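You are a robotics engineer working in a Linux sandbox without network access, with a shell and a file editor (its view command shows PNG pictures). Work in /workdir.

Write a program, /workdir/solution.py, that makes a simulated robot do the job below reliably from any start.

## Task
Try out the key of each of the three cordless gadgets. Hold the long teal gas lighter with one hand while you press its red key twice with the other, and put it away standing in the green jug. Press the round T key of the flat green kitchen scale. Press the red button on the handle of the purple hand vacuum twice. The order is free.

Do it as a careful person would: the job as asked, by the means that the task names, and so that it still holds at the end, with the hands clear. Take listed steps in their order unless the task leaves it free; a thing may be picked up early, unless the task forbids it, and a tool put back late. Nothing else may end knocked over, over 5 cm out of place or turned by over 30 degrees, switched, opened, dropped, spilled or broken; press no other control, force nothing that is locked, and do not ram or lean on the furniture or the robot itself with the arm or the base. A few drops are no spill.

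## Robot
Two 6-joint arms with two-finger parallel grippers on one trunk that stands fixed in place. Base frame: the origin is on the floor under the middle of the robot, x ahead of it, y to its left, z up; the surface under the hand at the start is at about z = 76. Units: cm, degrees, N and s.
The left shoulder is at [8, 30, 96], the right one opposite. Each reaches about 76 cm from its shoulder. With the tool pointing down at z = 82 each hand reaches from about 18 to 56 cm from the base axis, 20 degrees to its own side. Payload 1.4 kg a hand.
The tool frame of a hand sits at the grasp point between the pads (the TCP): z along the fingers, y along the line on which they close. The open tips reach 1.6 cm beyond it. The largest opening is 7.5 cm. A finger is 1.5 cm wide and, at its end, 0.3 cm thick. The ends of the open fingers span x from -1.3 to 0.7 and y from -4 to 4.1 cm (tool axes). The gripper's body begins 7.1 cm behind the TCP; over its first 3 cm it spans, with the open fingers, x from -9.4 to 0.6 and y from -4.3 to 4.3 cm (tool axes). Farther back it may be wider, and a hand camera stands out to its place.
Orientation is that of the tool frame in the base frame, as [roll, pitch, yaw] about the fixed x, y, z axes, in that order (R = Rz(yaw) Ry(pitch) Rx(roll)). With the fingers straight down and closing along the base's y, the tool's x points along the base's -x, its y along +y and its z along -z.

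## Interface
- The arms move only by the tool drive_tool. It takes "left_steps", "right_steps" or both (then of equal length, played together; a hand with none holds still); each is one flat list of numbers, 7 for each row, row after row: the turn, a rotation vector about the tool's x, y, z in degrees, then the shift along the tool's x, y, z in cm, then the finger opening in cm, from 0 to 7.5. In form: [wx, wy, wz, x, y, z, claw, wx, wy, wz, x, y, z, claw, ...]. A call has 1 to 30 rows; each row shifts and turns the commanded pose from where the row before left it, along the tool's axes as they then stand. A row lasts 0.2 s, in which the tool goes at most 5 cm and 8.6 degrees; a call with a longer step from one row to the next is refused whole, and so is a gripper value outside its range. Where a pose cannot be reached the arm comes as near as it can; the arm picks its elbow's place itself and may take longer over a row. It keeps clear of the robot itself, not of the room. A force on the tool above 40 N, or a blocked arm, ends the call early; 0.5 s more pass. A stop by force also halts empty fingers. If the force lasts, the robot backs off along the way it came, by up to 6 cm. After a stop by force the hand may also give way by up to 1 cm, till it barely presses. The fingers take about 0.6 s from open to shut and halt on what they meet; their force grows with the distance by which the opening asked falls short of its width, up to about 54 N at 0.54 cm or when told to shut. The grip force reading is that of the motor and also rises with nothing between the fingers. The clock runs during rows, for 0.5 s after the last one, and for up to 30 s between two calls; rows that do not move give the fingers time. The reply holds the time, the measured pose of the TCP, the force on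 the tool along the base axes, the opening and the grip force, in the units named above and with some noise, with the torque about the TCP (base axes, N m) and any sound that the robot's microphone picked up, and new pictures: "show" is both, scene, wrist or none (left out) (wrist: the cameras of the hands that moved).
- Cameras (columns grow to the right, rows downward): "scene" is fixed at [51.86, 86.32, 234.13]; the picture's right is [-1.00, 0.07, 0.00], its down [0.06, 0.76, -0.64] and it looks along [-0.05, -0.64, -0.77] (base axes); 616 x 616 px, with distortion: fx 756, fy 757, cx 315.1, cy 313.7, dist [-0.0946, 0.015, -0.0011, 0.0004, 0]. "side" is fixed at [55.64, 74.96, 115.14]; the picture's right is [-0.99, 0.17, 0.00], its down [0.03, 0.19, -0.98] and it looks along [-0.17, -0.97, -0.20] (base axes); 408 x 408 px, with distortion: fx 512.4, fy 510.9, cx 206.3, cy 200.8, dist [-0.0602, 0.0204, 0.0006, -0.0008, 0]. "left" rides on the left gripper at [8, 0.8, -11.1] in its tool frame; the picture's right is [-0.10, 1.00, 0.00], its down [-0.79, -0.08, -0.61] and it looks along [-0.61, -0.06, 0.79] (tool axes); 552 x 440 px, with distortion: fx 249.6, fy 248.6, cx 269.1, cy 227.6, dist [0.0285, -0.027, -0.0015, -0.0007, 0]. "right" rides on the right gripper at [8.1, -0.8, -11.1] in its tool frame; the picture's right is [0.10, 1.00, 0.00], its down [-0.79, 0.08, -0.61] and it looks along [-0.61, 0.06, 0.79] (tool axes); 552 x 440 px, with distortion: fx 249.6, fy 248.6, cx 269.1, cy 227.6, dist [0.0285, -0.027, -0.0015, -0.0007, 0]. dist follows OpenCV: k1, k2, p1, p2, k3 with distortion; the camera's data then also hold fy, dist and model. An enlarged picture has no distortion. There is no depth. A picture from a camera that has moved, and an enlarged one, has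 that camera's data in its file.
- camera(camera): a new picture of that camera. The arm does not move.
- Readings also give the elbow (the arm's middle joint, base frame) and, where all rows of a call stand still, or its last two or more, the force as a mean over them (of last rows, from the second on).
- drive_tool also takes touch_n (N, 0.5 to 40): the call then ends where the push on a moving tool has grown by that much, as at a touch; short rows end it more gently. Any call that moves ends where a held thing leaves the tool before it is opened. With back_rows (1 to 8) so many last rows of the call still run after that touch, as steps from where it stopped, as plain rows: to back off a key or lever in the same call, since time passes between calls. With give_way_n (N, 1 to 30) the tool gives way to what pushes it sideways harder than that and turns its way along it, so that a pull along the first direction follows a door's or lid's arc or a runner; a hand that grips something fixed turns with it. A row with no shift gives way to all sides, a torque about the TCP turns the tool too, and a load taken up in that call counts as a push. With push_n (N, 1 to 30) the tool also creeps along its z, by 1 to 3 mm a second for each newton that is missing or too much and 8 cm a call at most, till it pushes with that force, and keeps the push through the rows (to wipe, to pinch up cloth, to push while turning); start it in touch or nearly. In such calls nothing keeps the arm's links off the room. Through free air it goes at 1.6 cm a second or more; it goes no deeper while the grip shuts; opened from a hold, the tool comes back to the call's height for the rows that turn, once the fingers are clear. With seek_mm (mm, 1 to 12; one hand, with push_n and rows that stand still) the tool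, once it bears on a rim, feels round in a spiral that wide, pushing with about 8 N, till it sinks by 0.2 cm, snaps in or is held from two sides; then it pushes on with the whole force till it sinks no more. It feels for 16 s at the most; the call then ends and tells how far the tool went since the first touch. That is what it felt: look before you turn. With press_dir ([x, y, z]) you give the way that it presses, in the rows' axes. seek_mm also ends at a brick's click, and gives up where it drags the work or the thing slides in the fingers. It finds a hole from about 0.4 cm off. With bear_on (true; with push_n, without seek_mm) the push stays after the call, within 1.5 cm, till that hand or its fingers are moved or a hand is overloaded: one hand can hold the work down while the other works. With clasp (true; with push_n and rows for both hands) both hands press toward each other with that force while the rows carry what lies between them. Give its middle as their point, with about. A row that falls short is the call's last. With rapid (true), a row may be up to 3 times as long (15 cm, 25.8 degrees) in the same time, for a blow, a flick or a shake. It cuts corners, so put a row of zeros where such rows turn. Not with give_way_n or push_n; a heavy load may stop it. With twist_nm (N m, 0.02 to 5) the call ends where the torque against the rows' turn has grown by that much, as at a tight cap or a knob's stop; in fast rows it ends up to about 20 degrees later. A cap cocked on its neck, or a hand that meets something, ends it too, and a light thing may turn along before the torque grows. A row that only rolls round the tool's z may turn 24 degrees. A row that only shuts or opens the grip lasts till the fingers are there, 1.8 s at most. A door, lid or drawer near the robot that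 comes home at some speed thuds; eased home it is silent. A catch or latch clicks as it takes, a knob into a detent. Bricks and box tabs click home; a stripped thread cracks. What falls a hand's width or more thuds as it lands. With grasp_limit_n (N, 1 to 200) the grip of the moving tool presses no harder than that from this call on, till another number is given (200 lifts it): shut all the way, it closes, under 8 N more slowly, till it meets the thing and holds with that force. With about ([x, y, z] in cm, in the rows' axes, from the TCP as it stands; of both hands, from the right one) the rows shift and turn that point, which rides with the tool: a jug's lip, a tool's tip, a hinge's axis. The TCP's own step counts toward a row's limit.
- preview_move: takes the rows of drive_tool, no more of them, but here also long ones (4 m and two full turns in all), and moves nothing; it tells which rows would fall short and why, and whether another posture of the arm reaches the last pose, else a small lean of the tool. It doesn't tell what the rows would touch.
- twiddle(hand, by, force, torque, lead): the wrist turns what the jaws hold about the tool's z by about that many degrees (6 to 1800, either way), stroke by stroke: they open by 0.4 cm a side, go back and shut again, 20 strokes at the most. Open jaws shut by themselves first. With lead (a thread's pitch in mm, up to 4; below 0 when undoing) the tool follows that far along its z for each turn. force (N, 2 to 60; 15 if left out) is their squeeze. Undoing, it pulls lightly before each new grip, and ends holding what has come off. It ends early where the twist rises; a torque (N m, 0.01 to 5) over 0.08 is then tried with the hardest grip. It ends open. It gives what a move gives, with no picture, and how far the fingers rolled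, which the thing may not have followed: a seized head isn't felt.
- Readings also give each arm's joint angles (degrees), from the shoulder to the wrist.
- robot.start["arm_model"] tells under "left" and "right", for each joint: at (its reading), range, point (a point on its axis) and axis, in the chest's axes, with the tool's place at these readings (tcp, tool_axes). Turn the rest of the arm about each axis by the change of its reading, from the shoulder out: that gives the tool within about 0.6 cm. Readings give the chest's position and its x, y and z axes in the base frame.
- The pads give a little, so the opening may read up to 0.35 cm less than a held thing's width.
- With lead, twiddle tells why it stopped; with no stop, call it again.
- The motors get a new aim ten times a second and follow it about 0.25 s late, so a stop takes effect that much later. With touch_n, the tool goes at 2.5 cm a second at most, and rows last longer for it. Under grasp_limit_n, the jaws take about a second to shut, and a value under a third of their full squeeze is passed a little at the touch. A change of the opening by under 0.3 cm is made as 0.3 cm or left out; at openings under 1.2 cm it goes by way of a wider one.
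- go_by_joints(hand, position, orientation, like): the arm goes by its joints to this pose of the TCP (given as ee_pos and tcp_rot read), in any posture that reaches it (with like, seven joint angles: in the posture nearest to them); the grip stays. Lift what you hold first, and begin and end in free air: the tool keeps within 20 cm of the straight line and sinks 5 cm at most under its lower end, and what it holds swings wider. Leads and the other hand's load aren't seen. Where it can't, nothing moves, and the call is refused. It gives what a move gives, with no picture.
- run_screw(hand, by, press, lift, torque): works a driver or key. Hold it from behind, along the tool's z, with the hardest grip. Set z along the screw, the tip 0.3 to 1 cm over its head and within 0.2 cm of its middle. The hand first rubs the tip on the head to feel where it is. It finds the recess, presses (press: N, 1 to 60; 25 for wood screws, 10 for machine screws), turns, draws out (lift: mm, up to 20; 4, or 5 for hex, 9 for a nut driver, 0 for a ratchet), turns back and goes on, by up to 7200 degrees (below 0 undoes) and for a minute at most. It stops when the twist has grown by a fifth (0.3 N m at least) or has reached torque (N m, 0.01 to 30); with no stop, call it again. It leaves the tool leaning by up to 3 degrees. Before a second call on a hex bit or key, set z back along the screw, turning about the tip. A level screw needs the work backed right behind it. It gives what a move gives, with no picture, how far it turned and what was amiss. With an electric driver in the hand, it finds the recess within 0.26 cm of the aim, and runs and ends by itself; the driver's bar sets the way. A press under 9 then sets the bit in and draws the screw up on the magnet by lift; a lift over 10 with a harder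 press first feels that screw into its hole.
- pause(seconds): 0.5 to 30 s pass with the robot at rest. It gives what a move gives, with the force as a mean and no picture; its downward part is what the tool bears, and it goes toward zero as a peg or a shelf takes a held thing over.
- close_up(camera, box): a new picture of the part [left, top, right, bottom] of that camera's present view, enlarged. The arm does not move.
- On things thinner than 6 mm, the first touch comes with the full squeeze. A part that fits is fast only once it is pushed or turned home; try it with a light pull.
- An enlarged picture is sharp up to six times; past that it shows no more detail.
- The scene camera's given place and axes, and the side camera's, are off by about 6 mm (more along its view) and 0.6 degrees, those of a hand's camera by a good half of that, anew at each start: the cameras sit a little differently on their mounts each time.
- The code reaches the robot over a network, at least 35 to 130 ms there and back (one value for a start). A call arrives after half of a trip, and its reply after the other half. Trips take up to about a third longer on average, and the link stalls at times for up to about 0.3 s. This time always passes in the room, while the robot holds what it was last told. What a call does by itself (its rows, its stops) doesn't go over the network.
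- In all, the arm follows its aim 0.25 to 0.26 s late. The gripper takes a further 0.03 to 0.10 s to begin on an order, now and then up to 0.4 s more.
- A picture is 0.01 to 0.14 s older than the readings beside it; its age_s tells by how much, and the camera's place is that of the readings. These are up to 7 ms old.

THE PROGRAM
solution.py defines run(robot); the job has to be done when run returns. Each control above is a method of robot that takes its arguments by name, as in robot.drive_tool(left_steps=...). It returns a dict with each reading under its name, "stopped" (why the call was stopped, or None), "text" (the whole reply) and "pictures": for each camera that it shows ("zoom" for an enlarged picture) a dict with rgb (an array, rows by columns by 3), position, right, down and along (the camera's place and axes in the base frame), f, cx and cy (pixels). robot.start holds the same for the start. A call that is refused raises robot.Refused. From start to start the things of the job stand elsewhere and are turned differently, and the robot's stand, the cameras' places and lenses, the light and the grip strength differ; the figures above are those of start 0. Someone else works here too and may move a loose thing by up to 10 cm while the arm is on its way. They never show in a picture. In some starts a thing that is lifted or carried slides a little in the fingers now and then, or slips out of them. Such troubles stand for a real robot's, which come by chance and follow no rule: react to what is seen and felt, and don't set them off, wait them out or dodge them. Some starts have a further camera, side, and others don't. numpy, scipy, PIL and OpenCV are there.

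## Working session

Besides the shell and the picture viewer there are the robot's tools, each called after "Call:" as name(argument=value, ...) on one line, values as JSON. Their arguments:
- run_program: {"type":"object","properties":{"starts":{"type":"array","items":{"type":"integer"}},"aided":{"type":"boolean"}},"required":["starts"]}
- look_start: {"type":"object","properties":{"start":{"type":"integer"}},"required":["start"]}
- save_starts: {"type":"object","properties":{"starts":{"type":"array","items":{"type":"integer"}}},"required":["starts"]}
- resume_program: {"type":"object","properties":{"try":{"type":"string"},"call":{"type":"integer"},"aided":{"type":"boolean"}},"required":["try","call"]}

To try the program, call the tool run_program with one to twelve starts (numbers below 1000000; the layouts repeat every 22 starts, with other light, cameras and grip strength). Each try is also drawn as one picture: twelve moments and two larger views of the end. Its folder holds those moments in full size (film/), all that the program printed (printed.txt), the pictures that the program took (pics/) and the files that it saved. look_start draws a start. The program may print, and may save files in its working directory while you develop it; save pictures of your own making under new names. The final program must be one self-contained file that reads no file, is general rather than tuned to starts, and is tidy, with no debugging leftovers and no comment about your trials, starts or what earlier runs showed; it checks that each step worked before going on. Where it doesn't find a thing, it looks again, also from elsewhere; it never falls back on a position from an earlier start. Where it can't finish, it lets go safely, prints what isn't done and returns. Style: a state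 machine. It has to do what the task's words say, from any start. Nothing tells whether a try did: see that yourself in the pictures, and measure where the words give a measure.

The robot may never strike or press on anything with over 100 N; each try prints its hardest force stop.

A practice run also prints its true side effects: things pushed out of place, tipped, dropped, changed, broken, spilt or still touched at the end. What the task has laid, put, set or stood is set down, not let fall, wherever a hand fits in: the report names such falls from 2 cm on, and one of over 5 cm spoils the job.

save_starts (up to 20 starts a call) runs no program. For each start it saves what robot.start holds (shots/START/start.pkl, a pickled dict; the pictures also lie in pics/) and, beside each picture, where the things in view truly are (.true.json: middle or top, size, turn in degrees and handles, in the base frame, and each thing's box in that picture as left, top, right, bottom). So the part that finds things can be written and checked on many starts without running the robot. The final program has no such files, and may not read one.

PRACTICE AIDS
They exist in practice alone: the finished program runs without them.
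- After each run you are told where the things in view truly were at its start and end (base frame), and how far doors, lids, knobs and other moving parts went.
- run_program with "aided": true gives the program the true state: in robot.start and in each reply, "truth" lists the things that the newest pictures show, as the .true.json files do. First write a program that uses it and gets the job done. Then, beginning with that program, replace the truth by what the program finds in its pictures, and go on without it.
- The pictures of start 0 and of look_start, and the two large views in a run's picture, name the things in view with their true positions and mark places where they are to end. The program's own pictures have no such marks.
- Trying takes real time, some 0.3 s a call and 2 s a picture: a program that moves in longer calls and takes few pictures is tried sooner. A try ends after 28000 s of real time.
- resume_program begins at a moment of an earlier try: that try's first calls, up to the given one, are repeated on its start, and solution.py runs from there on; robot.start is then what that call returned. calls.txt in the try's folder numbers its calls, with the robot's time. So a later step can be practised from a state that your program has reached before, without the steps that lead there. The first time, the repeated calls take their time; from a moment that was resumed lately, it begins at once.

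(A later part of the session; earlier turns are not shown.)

```bash
cd /workdir/dev; wc -l src/*.py; cat src/a_geom.py src/b_arm.py
```

```text
   90 src/a_geom.py
  102 src/b_arm.py
  178 src/c_view.py
  156 src/d_things.py
  148 src/e_rig.py
  471 src/f_job.py
 1145 total
"""Try the keys of a hand vacuum, a kitchen scale and a gas lighter, and stand the lighter in a jug.

Lengths are in cm, angles in degrees and forces in N, all in the base frame unless said otherwise.
"""
import itertools
from collections import namedtuple

import cv2
import numpy as np
from scipy.optimize import least_squares
from scipy.spatial.transform import Rotation

UP = np.array([0.0, 0.0, 1.0])
HANDS = ("left", "right")


class Setback(Exception):
    """A step did not work out; the state machine decides how to go on."""


# ---------------------------------------------------------------- geometry

def unit(v):
    v = np.asarray(v, float)
    return v / np.linalg.norm(v, axis=-1, keepdims=True)


def length(v):
    return np.linalg.norm(v, axis=-1)


def rot(vector):
    return Rotation.from_rotvec(np.asarray(vector, float), degrees=True).as_matrix()


def rotvec(matrix):
    return Rotation.from_matrix(matrix).as_rotvec(degrees=True)


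def heading(angle):
    return np.array([np.cos(np.radians(angle)), np.sin(np.radians(angle)), 0.0])


def bearing(v):
    return np.degrees(np.arctan2(v[1], v[0]))


def frame(z, x):
    """The axes whose z is given and whose x lies nearest to the given x."""
    z = unit(z)
    x = unit(x - np.dot(x, z) * z)
    return np.column_stack([x, np.cross(z, x), z])


def leaning(toward, tilt, roll=0.0):
    """Tool axes with the fingers tilted from straight down toward a bearing, then rolled."""
    return rot([0, 0, toward]) @ rot([0, 180 - tilt, 0]) @ rot([0, 0, roll])


def in_sight(eye, points, middles, radii):
    """Which of the points can be seen from the eye past the balls."""
    lines, middles = points - eye, middles - eye
    nearest = unit(lines) @ middles.T
    along = np.clip(nearest, 0, length(lines)[:, None] - 0.5)
    return ((middles ** 2).sum(1) - 2 * along * nearest + along ** 2 > radii ** 2).all(1)


class Pose(namedtuple("Pose", "p R")):
    """A place and its axes."""

    def at(self, local):
        return self.p + np.asarray(local, float) @ self.R.T

    def local(self, points):
        return (points - self.p) @ self.R

    def __matmul__(self, other):
        return Pose(self.at(other.p), self.R @ other.R)

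    def inverse(self):
        return Pose(-self.p @ self.R, self.R.T)

    def shifted(self, by):
        return Pose(self.p + by, self.R)

    def nudged(self, step):
        """Shifted by step[:3] and turned by step[3:], both along its own axes."""
        return self @ Pose(np.asarray(step[:3], float), rot(step[3:]))


# ---------------------------------------------------------------- arms

JOINTS = [0, 1, 3, 4, 5, 6]                          # the readings that belong to real joints
SHOULDER = np.eye(6)[1]                              # a degree of the joint that lowers the whole arm
STIFFNESS = np.array([2.44, 2.44, 2.44, 0.305, 0.305, 0.305])   # N cm per square degree
FRICTION = np.array([0.3, 0.6, 0.5, 0.4, 0.4, 0.35])     # how far the joints trail their command
PLAY = np.array([0.15, 0, 0, 0, 0.12, 0])                # backlash of the joints that bear no weight
FINGERTIP = np.array([0.0, 0.0, 1.55])                   # middle of the shut fingers' end, tool axes
# Balls (x, y, z, radius) that cover the hand, in tool axes; a finger's y counts from its pad.
FINGER_BALLS = np.array([[0, 0.15, 1.0, 0.6], [-0.7, 0.4, -0.5, 1.2], [-0.6, 0.7, -2.6, 1.3],
                         [-3, 0.8, -2.5, 1.3], [-5.5, 0.8, -4.2, 1.3], [-8, 0.8, -4.8, 1.3]])
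HAND_BALLS = np.array([[x, y, -6.8, 2.3] for x in (-1.6, -4.4, -7.2) for y in (-3, 0, 3)]
                      + [[-4.4, 0, z, 3.3] for z in (-10, -13.5, -17)]
                      + [[x, 0, -12.6, 1.2] for x in (1, 3.2, 5.4)] + [[-8, 0, -10, 1.9], [8.6, 0, -12.3, 2.4]])


class Arm:
    """Kinematics of one arm, with the calibration that turns its readings into true poses."""

    def __init__(self, start, hand):
        model = start["arm_model"][hand]
        chest = Pose(np.array(start["chest position"]), np.array(start["chest axes"]).T)
        self.hand = hand
        self.side = 1 if hand == "left" else -1
        self.home = np.array(model["at"])[JOINTS]
        self.low, self.high = np.array(model["range"])[JOINTS].T
        self.points = chest.at(model["point"])[JOINTS]
        self.axes = unit(np.array(model["axis"])[JOINTS] @ chest.R.T)
        self.skews = np.cross(np.eye(3), self.axes[:, None])
        self.tool = chest @ Pose(np.array(model["tcp"]), rot(rotvec(np.array(model["tool_axes"]).T)))
        self.shoulder = self.points[1]
        self.offset, self.shift, self.mount = np.zeros(6), np.zeros(3), np.zeros(6)
        self.q = self.read_q = self.aim = self.home      # posture, as read, as commanded
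        self.gap = self.asked_gap = min(7.5, start[hand + "_finger_gap"])
        self.load = np.zeros((0, 4))                     # balls that cover what the hand holds

    def note(self, reply):
        if self.hand + "_joint angles" in reply:
            self.read_q = np.array(reply[self.hand + "_joint angles"])[JOINTS]
            self.q = np.clip(self.q, self.read_q - PLAY, self.read_q + PLAY)
            self.gap = reply[self.hand + "_finger_gap"]

    def chain(self, q, true=True):
        """Tool place and axes, joint places and joint axes for one posture or a stack of them."""
        angles = np.radians(q + true * self.offset - self.home)[..., None, None]
        turns = np.eye(3) + np.sin(angles) * self.skews + (1 - np.cos(angles)) * (self.skews @ self.skews)
        R, t = np.broadcast_to(np.eye(3), turns.shape[:-3] + (3, 3)), true * self.shift
        places, axes = [], []
        for j, point in enumerate(self.points):
            places.append(R @ point + t)
            axes.append(R @ self.axes[j])
            R = R @ turns[..., j, :, :]
            t = places[-1] - R @ point
        return R @ self.tool.p + t, R @ self.tool.R, np.stack(places, -2), np.stack(axes, -2)

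    def pose(self, q=None, true=True):
        return Pose(*self.chain(self.q if q is None else q, true)[:2])

    def solve(self, goal, seed=None, true=True, margin=4.0):
        """The posture that puts the tool at goal, clear of the joint limits, or None."""
        if seed is None:
            toward = bearing(goal.p - self.shoulder)
            roll = (leaning(toward, 30).T @ goal.R)[:, 0]
            seed = [-self.side * toward, 30, 80, 50, 90, -self.side * bearing(roll)]
        q = np.clip(seed, self.low + margin, self.high - margin)
        for _ in range(30):
            p, R, places, axes = self.chain(q, true)
            error = np.r_[goal.p - p, 20 * cv2.Rodrigues(goal.R @ R.T)[0].ravel()]
            if length(error) < 0.01:
                return q
            J = np.vstack([np.cross(axes, p - places).T, 20 * axes.T])
            step = np.degrees(np.linalg.solve(J.T @ J + 0.3 * np.eye(6), J.T @ error))
            q = np.clip(q + step * min(1, 25 / np.abs(step).max()), self.low + margin, self.high - margin)
        return None

    def levers(self, point):
        """For each joint, how a point of the hand moves when the joint turns by a degree."""
        _, _, places, axes = self.chain(self.q)
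        return np.radians(np.cross(axes, point - places))

    def raising(self, height):
        """The turn of the shoulder that lowers the hand by so much."""
        return SHOULDER * height / length(self.levers(self.pose().p)[1])

    def windup(self, point, force):
        """How far the joints have to be commanded past their place to exert force at point."""
        return self.levers(point) @ force / STIFFNESS

    def balls(self, q, loaded=True):
        """Middles and radii of balls that cover the forearm, the hand and its load."""
        p, R, places, axes = self.chain(q)
        finger = FINGER_BALLS + [0, self.asked_gap / 2, 0, 0]
        hand = np.vstack([finger, finger * [1, -1, 1, 1], HAND_BALLS] + [self.load] * loaded)
        elbow, wrist, crossing = (places[..., j, None, :] for j in (2, 3, 4))
        motor = axes[..., 4, None, :] * self.side
        crossing = crossing + ((wrist - crossing) * motor).sum(-1, keepdims=True) * motor
        forearm = wrist + np.linspace(0, 1, 6)[:, None] * (elbow - wrist)
        middles = [p[..., None, :] + hand[:, :3] @ np.swapaxes(R, -1, -2), forearm,
                   crossing + 5 * motor, crossing + 7 * motor, (crossing + wrist) / 2 + 2 * motor]
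        return np.concatenate(middles, -2), np.r_[hand[:, 3], [4.0] * 6, [3.6] * 3]
```

```bash
cd /workdir/dev; cat src/c_view.py src/d_things.py
```

```text
# ---------------------------------------------------------------- pictures and calibration

class View:
    """One picture of a hand camera."""

    def __init__(self, picture, arm, arms):
        self.rgb, self.patches = picture["rgb"], {}
        self.arm, self.q, self.postures = arm, arm.q, {a: a.q for a in arms}
        axes = np.array([picture["right"], picture["down"], picture["along"]]).T
        self.mount = arm.pose(arm.read_q, False).inverse() @ Pose(np.array(picture["position"]), rot(rotvec(axes)))
        self.f = picture["f"]
        self.lens = np.array([[self.f, 0, picture["cx"]], [0, picture.get("fy", self.f), picture["cy"]], [0, 0, 1]])
        self.dist = np.array(picture.get("dist", np.zeros(5)), float)
        self.size = np.array(self.rgb.shape[1::-1])
        self.place()

    def place(self):
        """Work out where the camera and the arms truly were, by the present calibration."""
        self.camera = self.arm.pose(self.q) @ self.mount.nudged(self.arm.mount)
        middles, radii = (np.concatenate(part) for part in zip(*[a.balls(q, False) for a, q in self.postures.items()]))
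        ahead = self.camera.local(middles)[:, 2] > radii + 2
        self.in_the_way = middles[ahead], radii[ahead]

    def sees(self, points):
        """Which of the points lie in the picture with no part of the arms before them."""
        pixels = self.pixels(points)
        inside = ((pixels > 3) & (pixels < self.size - 4)).all(1) & (self.camera.local(points)[:, 2] > 3)
        return inside & in_sight(self.camera.p, points, *self.in_the_way)

    def pixels(self, points):
        local = self.camera.local(points)
        x, y = np.moveaxis(local[..., :2] / np.maximum(local[..., 2:], 1e-3), -1, 0)
        k1, k2, p1, p2, k3 = self.dist
        rr = np.minimum(x * x + y * y, 2.2)
        gain = 1 + rr * (k1 + rr * (k2 + rr * k3)) + 2 * (p1 * y + p2 * x)
        return np.stack([x * gain + p2 * rr, y * gain + p1 * rr], -1) * np.diag(self.lens)[:2] + self.lens[:2, 2]

    def rays(self, pixels):
        """Unit directions of the pixels in the camera's own axes."""
        flat = cv2.undistortPoints(np.array(pixels, float).reshape(-1, 1, 2), self.lens, self.dist)[:, 0]
        return unit(np.c_[flat, np.ones(len(flat))])

    def on_level(self, pixels, z):
        """Where the pixels' rays meet the level z."""
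        rays = self.rays(pixels) @ self.camera.R.T
        return self.camera.p + rays * (z - self.camera.p[2]) / np.minimum(rays[:, 2:], -1e-3)


GRIPPER_IN_PICTURE = np.array([[0.07, 1], [0.07, 0.68], [0.35, 0.39], [0.41, 0.39], [0.4, 0.67], [0.56, 0.67],
                               [0.55, 0.39], [0.62, 0.39], [0.9, 0.68], [0.9, 1]])
# A finger's end as its camera sees it, from the apex round; y counts from the pad.
FINGER_OUTLINE = np.array([[0.55, 0.2, 1.55], [0.55, 0.32, 1.55], [0.7, 0.55, -0.83], [0.7, 0.99, -2.28],
                           [-1.45, 0, 0.3], [-0.3, 0.04, 1.55], [0.55, 0.08, 1.55]])
# Likely sizes of an arm's errors: joint offsets, camera shift, camera turn, base shift.
ARM_SPREAD = np.r_[0.5, 0.5, 0.5, 3.0, 3.0, 3.0, 0.25, 0.25, 0.7, [0.35] * 3, [0.1] * 3]
VIEW_SPREAD = np.r_[[0.05] * 3, [0.08] * 3]


def texture(view, level):
    """Spots of texture as (rays, descriptors): those of the picture, and those of its plan view of the level."""
    sift = cv2.SIFT_create(1200, contrastThreshold=0.012)
    grey = cv2.cvtColor(view.rgb, cv2.COLOR_RGB2GRAY)
    room = cv2.fillPoly(np.full_like(grey, 255), [np.int32(GRIPPER_IN_PICTURE * view.size)], 0)
    grid = np.stack(np.meshgrid(np.arange(0, 45, 1 / 7), np.arange(-40, 40, 1 / 7), [level]), -1)[:, :, 0]
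    grid[..., :2] += view.camera.p[:2]
    plan = view.pixels(grid).astype(np.float32)
    flat = [cv2.remap(image, plan, None, cv2.INTER_LINEAR) for image in (grey, room)]
    found = []
    for image, mask in ((grey, room), flat):
        spots, codes = sift.detectAndCompute(image, cv2.erode(mask, np.ones((7, 7))))
        pixels = np.array([spot.pt for spot in spots], np.float32).reshape(-1, 1, 2)
        if len(spots) > 20:
            pixels = pixels if image is grey else view.pixels(grid[0, 0] + np.c_[pixels[:, 0] / 7, np.zeros(len(spots))])
        found.append((view.rays(pixels), codes) if len(spots) > 20 else None)
    return found


def ray_miss(base, a, b):
    """The angle (rad) by which two rays from the ends of base fail to meet."""
    return (base * np.cross(a, b)).sum(-1) / np.hypot(length(np.cross(base, a)), length(np.cross(base, b)))


def match_features(views, level):
    """Spots of texture that two views share: the views' indices and the two rays of each."""
    features, matcher, pairs = [texture(view, level) for view in views], cv2.BFMatcher(), []
    for (i, j), kind in itertools.product(itertools.combinations(range(len(views)), 2), (0, 1)):
        if features[i][kind] is None or features[j][kind] is None:
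            continue
        (a, codes_a), (b, codes_b), one, two = features[i][kind], features[j][kind], views[i].camera, views[j].camera
        best = [m for m, second in matcher.knnMatch(codes_a, codes_b, k=2) if m.distance < 0.75 * second.distance]
        partner = {m.trainIdx: m.queryIdx for m in sorted(best, key=lambda m: -m.distance)}
        a, b = a[list(partner.values())], b[list(partner)]
        likely = np.abs(ray_miss(two.p - one.p, a @ one.R.T, b @ two.R.T)) < 0.1
        a, b = a[likely], b[likely]
        if len(a) >= 18:
            agree = cv2.findEssentialMat(a[:, :2] / a[:, 2:], b[:, :2] / b[:, 2:], np.eye(3), cv2.RANSAC, 0.999, 0.003)[1]
            keep = np.flatnonzero(agree)
            if len(keep) >= max(15, len(a) / 2):
                keep = keep[::1 + len(keep) // 50]
                pairs.append((np.full(len(keep), i), np.full(len(keep), j), a[keep], b[keep]))
    if len(pairs) < len(views):
        raise Setback("the hand cameras see too little texture to calibrate the arms")
    return [np.concatenate(part) for part in zip(*pairs)]


def find_fingertips(views):
    """The apexes of a hand's open fingers in tool axes, and their rays in that hand's camera.

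    The fingers stand still in the pictures, so they stay dark where all backgrounds are laid over each other.
    """
    view, arm, scale = views[0], views[0].arm, 3
    brightest = np.log(np.max([v.rgb.max(2) for v in views], 0) + np.float32(10))
    apexes, pixels = [], []
    for side in (-1, 1):
        outline = (FINGER_OUTLINE + [0, arm.gap / 2, 0]) * [1, side, 1]
        corners = view.pixels(arm.pose(view.q).at(outline))
        left, top = np.int32(corners[0]) - 40
        patch = cv2.resize(brightest[top:top + 90, left:left + 80], None, fx=scale, fy=scale)
        wedge = np.zeros((50 * scale, 40 * scale), np.float32)
        cv2.fillPoly(wedge, [np.int32(16 * scale * (corners - corners[0] + 20))], 1, shift=4)
        edges = cv2.GaussianBlur(wedge, (0, 0), 2.5 * scale) - cv2.GaussianBlur(wedge, (0, 0), 0.6 * scale)
        best = cv2.minMaxLoc(cv2.matchTemplate(patch, edges - edges.mean(), cv2.TM_CCORR))[3]
        apexes.append(outline[0])
        pixels.append((np.array(best) + 0.5) / scale - 0.5 + 20 + [left, top])
    return np.array(apexes), view.rays(pixels)


def calibrate(arms, views):
    """Fit the arms' joint offsets and camera mounts; return points that lie on the worktop.

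    The views have to agree on the room's texture, the worktop has to be level, and each camera has to see
    its own fingertips where they are.
    """
    level = arms[0].tool.p[2] - 12.0
    first, second, rays_a, rays_b = match_features(views, level)
    own = {arm: [k for k, view in enumerate(views) if view.arm is arm] for arm in arms}
    tips = {arm: find_fingertips([views[k] for k in own[arm]]) for arm in arms}
    count, f = len(arms) * len(ARM_SPREAD), views[0].f

    def errors(x, level):
        """In pixels: how the rays miss each other, the level and the fingertips. Also where they meet."""
        places, axes, at_tips = np.zeros((len(views), 3)), np.zeros((len(views), 3, 3)), []
        steps = x[count:-1].reshape(-1, 6) * VIEW_SPREAD
        for arm, values in zip(arms, x[:count].reshape(len(arms), -1) * ARM_SPREAD):
            arm.offset, arm.mount, arm.shift = values[:6], values[6:12], np.zeros(3)
            arm.shift = arm.tool.p - arm.pose(arm.home).p + values[12:]
            mine = own[arm]
            camera = views[mine[0]].mount.nudged(arm.mount)
            p, R = arm.chain(np.array([views[k].q for k in mine]))[:2]
            places[mine], axes[mine] = p + R @ camera.p + steps[mine, :3], rot(steps[mine, 3:]) @ R @ camera.R
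            at_tips.append(f * (unit(camera.local(tips[arm][0])) - tips[arm][1]).ravel())
        a, b = np.einsum("nij,nj->ni", axes[first], rays_a), np.einsum("nij,nj->ni", axes[second], rays_b)
        base, normal = places[second] - places[first], np.cross(a, b)
        reach = (np.cross(base, b) * normal).sum(1) / (normal * normal).sum(1)
        points = places[first] + reach[:, None] * a
        off_level = f * length(normal) * (points[:, 2] - level - x[-1]) / np.maximum(places[first, 2] - level, 5) / 2
        return np.r_[f * ray_miss(base, a, b), np.where(a[:, 2] < -0.3, off_level, 99), np.ravel(at_tips)], points

    x = np.zeros(count + 6 * len(views) + 1)
    for turn, tolerance in enumerate((20, 10, 5, 2.5, 1.2, 1.2, 0.8, 0.6, 0.4, 0.4, 0.4)):
        if turn == 5:
            heights = errors(x, level)[1][:, 2]
            levels = arms[0].tool.p[2] - np.arange(4, 25, 0.25)
            level = levels[(np.abs(heights - levels[:, None]) < 0.75).sum(1).argmax()]
        error = errors(x, level)[0]
        J = np.array([errors(x + step, level)[0] - error for step in 1e-3 * np.eye(len(x))]).T / 1e-3
        weight = 1 / (tolerance ** 2 + error ** 2)
        weight[len(first):2 * len(first)] *= (turn >= 5) * (np.abs(error[len(first):2 * len(first)]) < 3 * tolerance)
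        x -= np.linalg.solve((J.T * weight) @ J + np.eye(len(x)), (J.T * weight) @ error + x)
    error, points = errors(x, level)
    miss, flat = np.abs(error[:len(first)]), np.abs(points[:, 2] - level - x[-1]) < 0.25
    if np.median(miss) > 0.5 or flat.sum() < 50:
        raise Setback("the hand cameras' views do not agree")
    for view in views:
        view.place()
    return points[flat & (miss < 0.5)]


# ---------------------------------------------------------------- the things and how to find them

# Hue from and to (half degrees), saturation from and to, least brightness.
COLOURS = {"red": (-7, 8, 135, 255, 35), "teal": (76, 102, 55, 255, 22), "green": (34, 78, 45, 255, 28),
           "mint": (33, 85, 28, 100, 60), "purple": (130, 172, 45, 150, 35)}
AROUND = np.array([heading(a)[:2] for a in range(0, 360, 15)])


def ring(radius, z):
    """Points round a level circle, as balls (x, y, z, radius) of no size."""
    return np.c_[AROUND * radius, np.full(len(AROUND), z), np.zeros(len(AROUND))]


def button(radius, height):
    return np.vstack([ring(radius, 0), ring(radius, -height)])


def block(xs, ys, zs, edge):
    """The corner balls of a block with rounded edges."""
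    return np.array([[*corner, edge] for corner in itertools.product(*[(a + edge, b - edge) for a, b in (xs, ys, zs)])])


def slab(xs, ys, z, corner):
    """The edge points of a level face with rounded corners."""
    return np.vstack([ring(corner, z) + [x, y, 0, 0] for x in (xs[0] + corner, xs[1] - corner)
                      for y in (ys[0] + corner, ys[1] - corner)])


# Each thing's axes start at the middle of its key's top (the jug's: of its mouth), with z up.
# parts: the colour and the convex shape of its body and of its key. bulk: capsules (end, end, radius) round it.
# rests: the ways it can lie, as a roll about its x and the height of its origin over the worktop.
Thing = namedtuple("Thing", "name parts bulk rests")
LIGHTER = Thing("lighter",
                [("teal", block((-8.0, 3.0), (-1.2, 1.2), (-3.85, -0.9), 0.6)), ("red", button(0.82, 0.75))],
                [((-6.6, 0, -2.3), (1.5, 0, -2.3), 1.7), ((3, 0, -2.3), (15.6, 0, -2.3), 0.5)],
                [(0, 3.8), (90, 1.2), (-90, 1.2)])
VACUUM = Thing("vacuum",
               [("purple", np.vstack([ring(radius, x)[:, [2, 0, 1, 3]] + [0, 0, -9.9, 0]
                                      for radius, x in ((4.7, 1.8), (5.2, -5), (4.6, -9), (3, -10.6))])),
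                ("red", button(0.8, 0.75))],
               [((-6, 0, -9.5), (10, 0, -9.8), 5.6), ((10, 0, -10.5), (24, 0, -12), 4.4), ((-8, 0, -2), (1, 0, -2), 1.7)],
               [(0, 15.4)])
SCALE = Thing("scale", [("mint", slab((-1.8, 14.2), (-2.25, 10.25), -0.3, 2.2)), ("dark", button(0.92, 0.2))],
              [], [(0, 1.5)])
JUG = Thing("jug",
            [("green", np.vstack([ring(4.1, 0), ring(5.0, -6), ring(5.15, -10), ring(4.8, -13), ring(4.2, -15.8),
                                  [[9.3, 0, -2.5, 0.4], [9.3, 0, -8.6, 0.4]]]))],
            [((0, 0, -16), (0, 0, -4.5), 5.4)]
            + [(4 * heading(a) - 0.4 * UP, 4 * heading(a + 45) - 0.4 * UP, 0.6) for a in range(0, 360, 45)]
            + [((4, 0, -2.4), (9.3, 0, -2.4), 0.7), ((9.3, 0, -2.4), (9.3, 0, -9), 0.7)],
            [(0, 16.0)])
THINGS = (VACUUM, SCALE, LIGHTER, JUG)
ON_WORKTOP = np.array([10, 10, 0.12, 0.3, 0.3, 60])      # how freely a fit may shift and turn a thing that lies


def colour_mask(hsv, colour):
    hue, saturation, value = np.moveaxis(hsv.astype(int), 2, 0)
    if colour == "dark":
        mint = colour_mask(hsv, "mint")
        return value < (0.6 * np.percentile(value[mint], 70) if mint.any() else 0)
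    first, last, palest, fullest, darkest = COLOURS[colour]
    return ((hue - first) % 180 <= last - first) & (saturation >= palest) & (saturation <= fullest) & (value >= darkest)


def patches(view, colour):
    """The view's patches of a colour as (area, middle, border), the largest first."""
    if colour not in view.patches:
        hsv = cv2.cvtColor(cv2.GaussianBlur(view.rgb, (0, 0), 0.6 * np.sqrt(view.f / 250)), cv2.COLOR_RGB2HSV)
        mask = colour_mask(hsv, colour).astype(np.uint8)
        if colour != "dark":
            mask = cv2.morphologyEx(mask, cv2.MORPH_OPEN, np.ones((3, 3)))
        borders, nesting = cv2.findContours(mask, cv2.RETR_CCOMP, cv2.CHAIN_APPROX_NONE)
        found = [(cv2.contourArea(b), b[:, 0].mean(0), b[:, 0]) for k, b in enumerate(borders) if nesting[0, k, 3] < 0]
        view.patches[colour] = sorted([f for f in found if f[0] >= 10], key=lambda f: -f[0])
    return view.patches[colour]


def outline(view, colour, points, slack):
    """Normals of planes through the camera that touch the colour's patch within slack of the points."""
    if view.camera.local(points)[:, 2].min() < 3:
        return None
    hull = cv2.convexHull(view.pixels(points).astype(np.float32))
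    reach = slack * view.f / length(points.mean(0) - view.camera.p)
    most = 1.5 * cv2.contourArea(hull) + reach * cv2.arcLength(hull, True)
    near = [p for p in patches(view, colour) if p[0] < most and cv2.pointPolygonTest(hull, tuple(p[1]), True) > -reach]
    if not near:
        return None
    near = [p for p in near if p[0] > 0.06 * near[0][0]][:1 if colour in ("red", "dark") else 5]
    rays = view.rays(cv2.convexHull(np.vstack([p[2] for p in near])))
    extent = (rays[:, :2] / rays[:, 2:] @ AROUND.T).max(0) + 0.5 / view.f
    return unit(np.c_[AROUND, -extent]) @ view.camera.R.T


def fit(thing, views, guess, spread, slacks=(3.0, 1.2, 0.5)):
    """Move a thing's shapes from a guess till they touch its outlines in the views.

    Returns the pose, and for each part how many tangents agree with it and how many ought to.
    """
    pose = guess
    for slack in slacks:
        outlines = [(k, view, balls, outline(view, colour, pose.at(balls[:, :3]), slack + balls[:, 3].max()))
                    for k, (colour, balls) in enumerate(thing.parts) for view in views]
        for tolerance in slack * np.array([0.5, 0.3, 0.2, 0.15]):
            curvature = np.diag(spread ** -2.0)
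            slope = curvature @ np.r_[pose.p - guess.p, rotvec(pose.R @ guess.R.T)]
            agree = np.zeros((len(thing.parts), 2))
            for k, view, balls, normals in outlines:
                points = pose.at(balls[:, :3])
                if normals is None:
                    agree[k, 1] += len(AROUND) * view.sees(points).all()
                    continue
                beyond = normals @ (points - view.camera.p).T + balls[:, 3]
                touching = balls[beyond.argmax(1)]
                points, error = pose.at(touching[:, :3]) + normals * touching[:, 3:], beyond.max(1)
                shown, blur = view.sees(points), 0.8 * length(points - view.camera.p) / view.f
                if thing is JUG:                 # the far side of its rim shows no green
                    shown &= (touching[:, 2] < 0) | (touching[:, :2] @ unit(pose.local(view.camera.p)[:2]) > -0.5)
                J = np.c_[normals, np.radians(np.cross(points - pose.p, normals))]
                weight = shown / (tolerance ** 2 + blur ** 2 + error ** 2)
                curvature, slope = curvature + (J.T * weight) @ J, slope + (J.T * weight) @ error
                agree[k] += (shown & (np.abs(error) < 0.2 + 0.03 * np.ptp(balls[:, 1]) + 1.5 * blur)).sum(), shown.sum()
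            step = -np.linalg.solve(curvature, slope)
            pose = Pose(pose.p + step[:3], rot(step[3:]) @ pose.R)
    return pose, agree


def convincing(agree):
    """Whether the body's outline bears a fit out, and the key's does not speak against it."""
    return agree[0, 0] >= 10 and agree[:, 0].sum() >= 0.55 * agree[:, 1].sum()


def search(thing, views, counter):
    """The pose of a thing that rests on the worktop anywhere in the views, or None."""
    colour, body = thing.parts[0]
    middle, spots, best, best_score = body[:, :3].mean(0), [], None, 0
    for view in views:
        for area, centre, _ in patches(view, colour)[:3]:
            spot = view.on_level(centre, counter + thing.rests[0][1] + middle[2])[0]
            size = area * (length(spot - view.camera.p) / view.f) ** 2
            if size > 0.1 * np.sort(np.ptp(body[:, :3], axis=0))[1:].prod() and length(spot[:2]) < 100:
                spots.append((area, spot, view))
    tried = []
    for _, spot, view in sorted(spots, key=lambda s: -s[0]):
        if any(length(spot - other) < 3 for other in tried) or len(tried) == 4:
            continue
        tried.append(spot)
        some = [view] + [v for v in views if v is not view and v.sees(spot[None])[0]][-4:]
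        for (roll, height), yaw in itertools.product(thing.rests, range(0, 360, 45)):
            R = rot([0, 0, yaw]) @ rot([roll, 0, 0])
            pose, agree = fit(thing, some, Pose(np.r_[(spot - R @ middle)[:2], counter + height], R), ON_WORKTOP)
            score = (1.5 * agree[:, 0] - 0.5 * agree[:, 1]).sum()
            if convincing(agree) and score > best_score:
                best, best_score = pose, score
    return best
```

```bash
cd /workdir/dev; cat src/e_rig.py
```

```text
# ---------------------------------------------------------------- moving and looking

CAMERA = np.array([8.0, 0.0, -11.1])                     # a hand's camera, tool axes
CLEAR_SIGHT = unit([-0.25, 0.0, 1.0])                    # the middle of what it sees beyond the fingers


class Rig:
    """The robot's two arms: their motion, readings, sounds and pictures."""

    def __init__(self, robot):
        self.robot = robot
        self.left, self.right = self.arms = [Arm(robot.start, hand) for hand in HANDS]
        self.clicks = 0
        self.counter = -np.inf           # height of the worktop
        self.obstacles = {}              # name: capsules (end, end, radius)

    def other(self, arm):
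        return self.right if arm is self.left else self.left

    def note(self, reply):
        for arm in self.arms:
            arm.note(reply)
        self.clicks += sum(line.count("click") for line in reply["text"].splitlines() if line.startswith("heard"))
        return reply

    def drive(self, aims, pace=1.0, rest=1, **options):
        """Command the arms along straight lines in joint space. aims maps an arm to its posture."""
        def rows(arm, count):
            shares = (1 - np.cos(np.linspace(0, np.pi, count + 1)))[:, None] / 2
            p, R = arm.chain(arm.aim + shares * (aims[arm] - arm.aim), False)[:2]
            back = np.swapaxes(R[:-1], 1, 2)
            steps = np.c_[rotvec(back @ R[1:]), np.einsum("nij,nj->ni", back, np.diff(p, axis=0))]
            return np.c_[np.vstack([steps, np.zeros((rest, 6))]), np.full(count + rest, arm.asked_gap)]

        swing = max(np.abs(aims[arm] - arm.aim).max() for arm in aims)
        for count in itertools.count(1 + int(swing / (8 * pace))):
            steps = {arm: rows(arm, count) for arm in aims}
            if all(length(s[:, :3]).max() <= 8.4 * pace and length(s[:, 3:6]).max() <= 4.5 * pace
                   for s in steps.values()):
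                break
        for first in range(0, count + rest, 30):
            part = {arm.hand + "_steps": s[first:first + 30].ravel().tolist() for arm, s in steps.items()}
            reply = self.note(self.robot.drive_tool(**part, **options))
            if reply["stopped"] or "out of reach" in reply["text"]:
                for arm in aims:
                    arm.aim = arm.read_q
                raise Setback("a move ended early: %s" % (reply["stopped"] or "out of reach"))
        for arm in aims:
            arm.aim = aims[arm]

    def set_gap(self, arm, gap, **options):
        arm.asked_gap = gap
        self.drive({arm: arm.aim}, rest=3, **options)

    def clearance(self, arm, q, ignore=()):
        """The least room that the arm has to the worktop, the things on it and the other arm."""
        middles, radii = arm.balls(q)
        room = middles[..., 2] - self.counter - 0.2
        for name, capsules in self.obstacles.items():
            for a, b, radius in capsules if name not in ignore else ():
                share = np.clip((middles - a) @ (b - a) / ((b - a) @ (b - a)), 0, 1)
                room = np.minimum(room, length(middles - a - share[..., None] * (b - a)) - radius - 1.2)
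        if "arm" not in ignore:
            others, their_radii = self.other(arm).balls(self.other(arm).q)
            room = np.minimum(room, (length(middles[..., None, :] - others) - their_radii).min(-1) - 1.0)
        return (room - radii).min(-1)

    def route(self, arm, goal):
        """Postures that lead to goal, raising the arm at the shoulder on the way where that is needed.

        Where the start or the goal is close to something, the way may be as close, but only near them.
        """
        ends = np.array([arm.q, goal])
        places, spare = arm.chain(ends)[0], self.clearance(arm, ends) - 0.3
        for lifts in sorted(itertools.product((0, 6, 12, 20, 30), repeat=2), key=sum):
            way = [arm.q, arm.q - lifts[0] * SHOULDER, goal - lifts[1] * SHOULDER, goal]
            qs = np.vstack([np.linspace(a, b, 3 + int(np.abs(b - a).max() / 3)) for a, b in zip(way, way[1:])])
            least = (spare + 0.1 * length(arm.chain(qs)[0][:, None] - places)).min(1)
            if (self.clearance(arm, qs) >= np.minimum(least, 1.0)).all():
                return [q for q, lift in zip(way[1:], (*lifts, 1)) if lift]
        return None

    def travel(self, arm, goal, pace=1.0):
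        way = self.route(arm, goal)
        if way is None:
            raise Setback("no free way for the %s arm" % arm.hand)
        for q in way[:-1]:
            self.drive({arm: q}, pace, rest=0)
        self.drive({arm: goal + FRICTION * np.clip(goal - arm.q, -1, 1)}, pace)

    def step(self, arm, q, pace=0.3):
        """One short move to a posture, with each joint commanded past it by as much as it will trail."""
        way, lead = q - arm.q, np.clip(arm.aim - arm.q, -3 * FRICTION, 3 * FRICTION)
        least = FRICTION * np.clip(way / 0.6, -1, 1)
        too_little = (np.abs(way) > 0.12) & ((least - lead) * way > 0)
        self.drive({arm: q + np.where(too_little, least, lead)}, pace, rest=2)

    def steer(self, arm, goal, raised=0.0):
        """One short move to a pose, or to as far over it as the shoulder alone raises the hand."""
        q = arm.solve(goal, arm.q, margin=1.0)
        if q is None:
            raise Setback("the %s arm cannot reach a pose" % arm.hand)
        self.step(arm, q - arm.raising(raised))

    def settle(self, arm, goal, tolerance=0.2):
        for _ in range(4):
            if length(arm.pose().p - goal.p) > tolerance:
                self.steer(arm, goal)

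    def free_posture(self, arm, goal, room=0.0, seed=None, ignore=()):
        """A posture for the pose that leaves so much room, or None."""
        q = arm.solve(goal, seed)
        return q if q is not None and self.clearance(arm, q, ignore) >= room else None

    def vantage(self, arm, points, nearest=24, skip=0):
        """A posture from which the arm's camera has the points in plain sight, or None."""
        target, other = points.mean(0), self.other(arm)
        toward, found = bearing(target - arm.shoulder), []
        for distance, tilt, turn, roll in itertools.product(range(nearest, 80, 8), (25, 40, 55, 70), (0, 30, -30), (0, 70, -70)):
            R = leaning(toward + turn, tilt, roll)
            eye = target - distance * R @ CLEAR_SIGHT
            goal = Pose(eye - R @ CAMERA, R)
            if goal.p[2] < self.counter + 20 or not in_sight(eye, points, *other.balls(other.q, False)).all():
                continue
            q = self.free_posture(arm, goal, 2.0)
            if q is not None and all(length(eye - e) > 12 for e in found) and self.route(arm, q):
                found.append(eye)
                if len(found) > skip:
                    return q
        return None

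    def look(self, arm):
        self.note(self.robot.pause(seconds=0.5))         # the soft joints swing out
        reply = self.note(self.robot.camera(camera=arm.hand))
        return View(reply["pictures"][arm.hand], arm, self.arms)

    def zoom(self, view, points, margin):
        """An enlarged picture of the points, or the view itself if they fill too much of it."""
        pixels = view.pixels(np.atleast_2d(points))
        low, high = pixels.min(0) - margin, pixels.max(0) + margin
        half = view.size / 2 * max(((high - low) / view.size).max(), 0.2)
        if half[0] > 0.4 * view.size[0]:
            return view
        middle = np.clip((low + high) / 2, half, view.size - half)
        reply = self.robot.close_up(camera=view.arm.hand, box=[int(v) for v in np.r_[middle - half, middle + half]])
        return View(self.note(reply)["pictures"]["zoom"], view.arm, self.arms)
```

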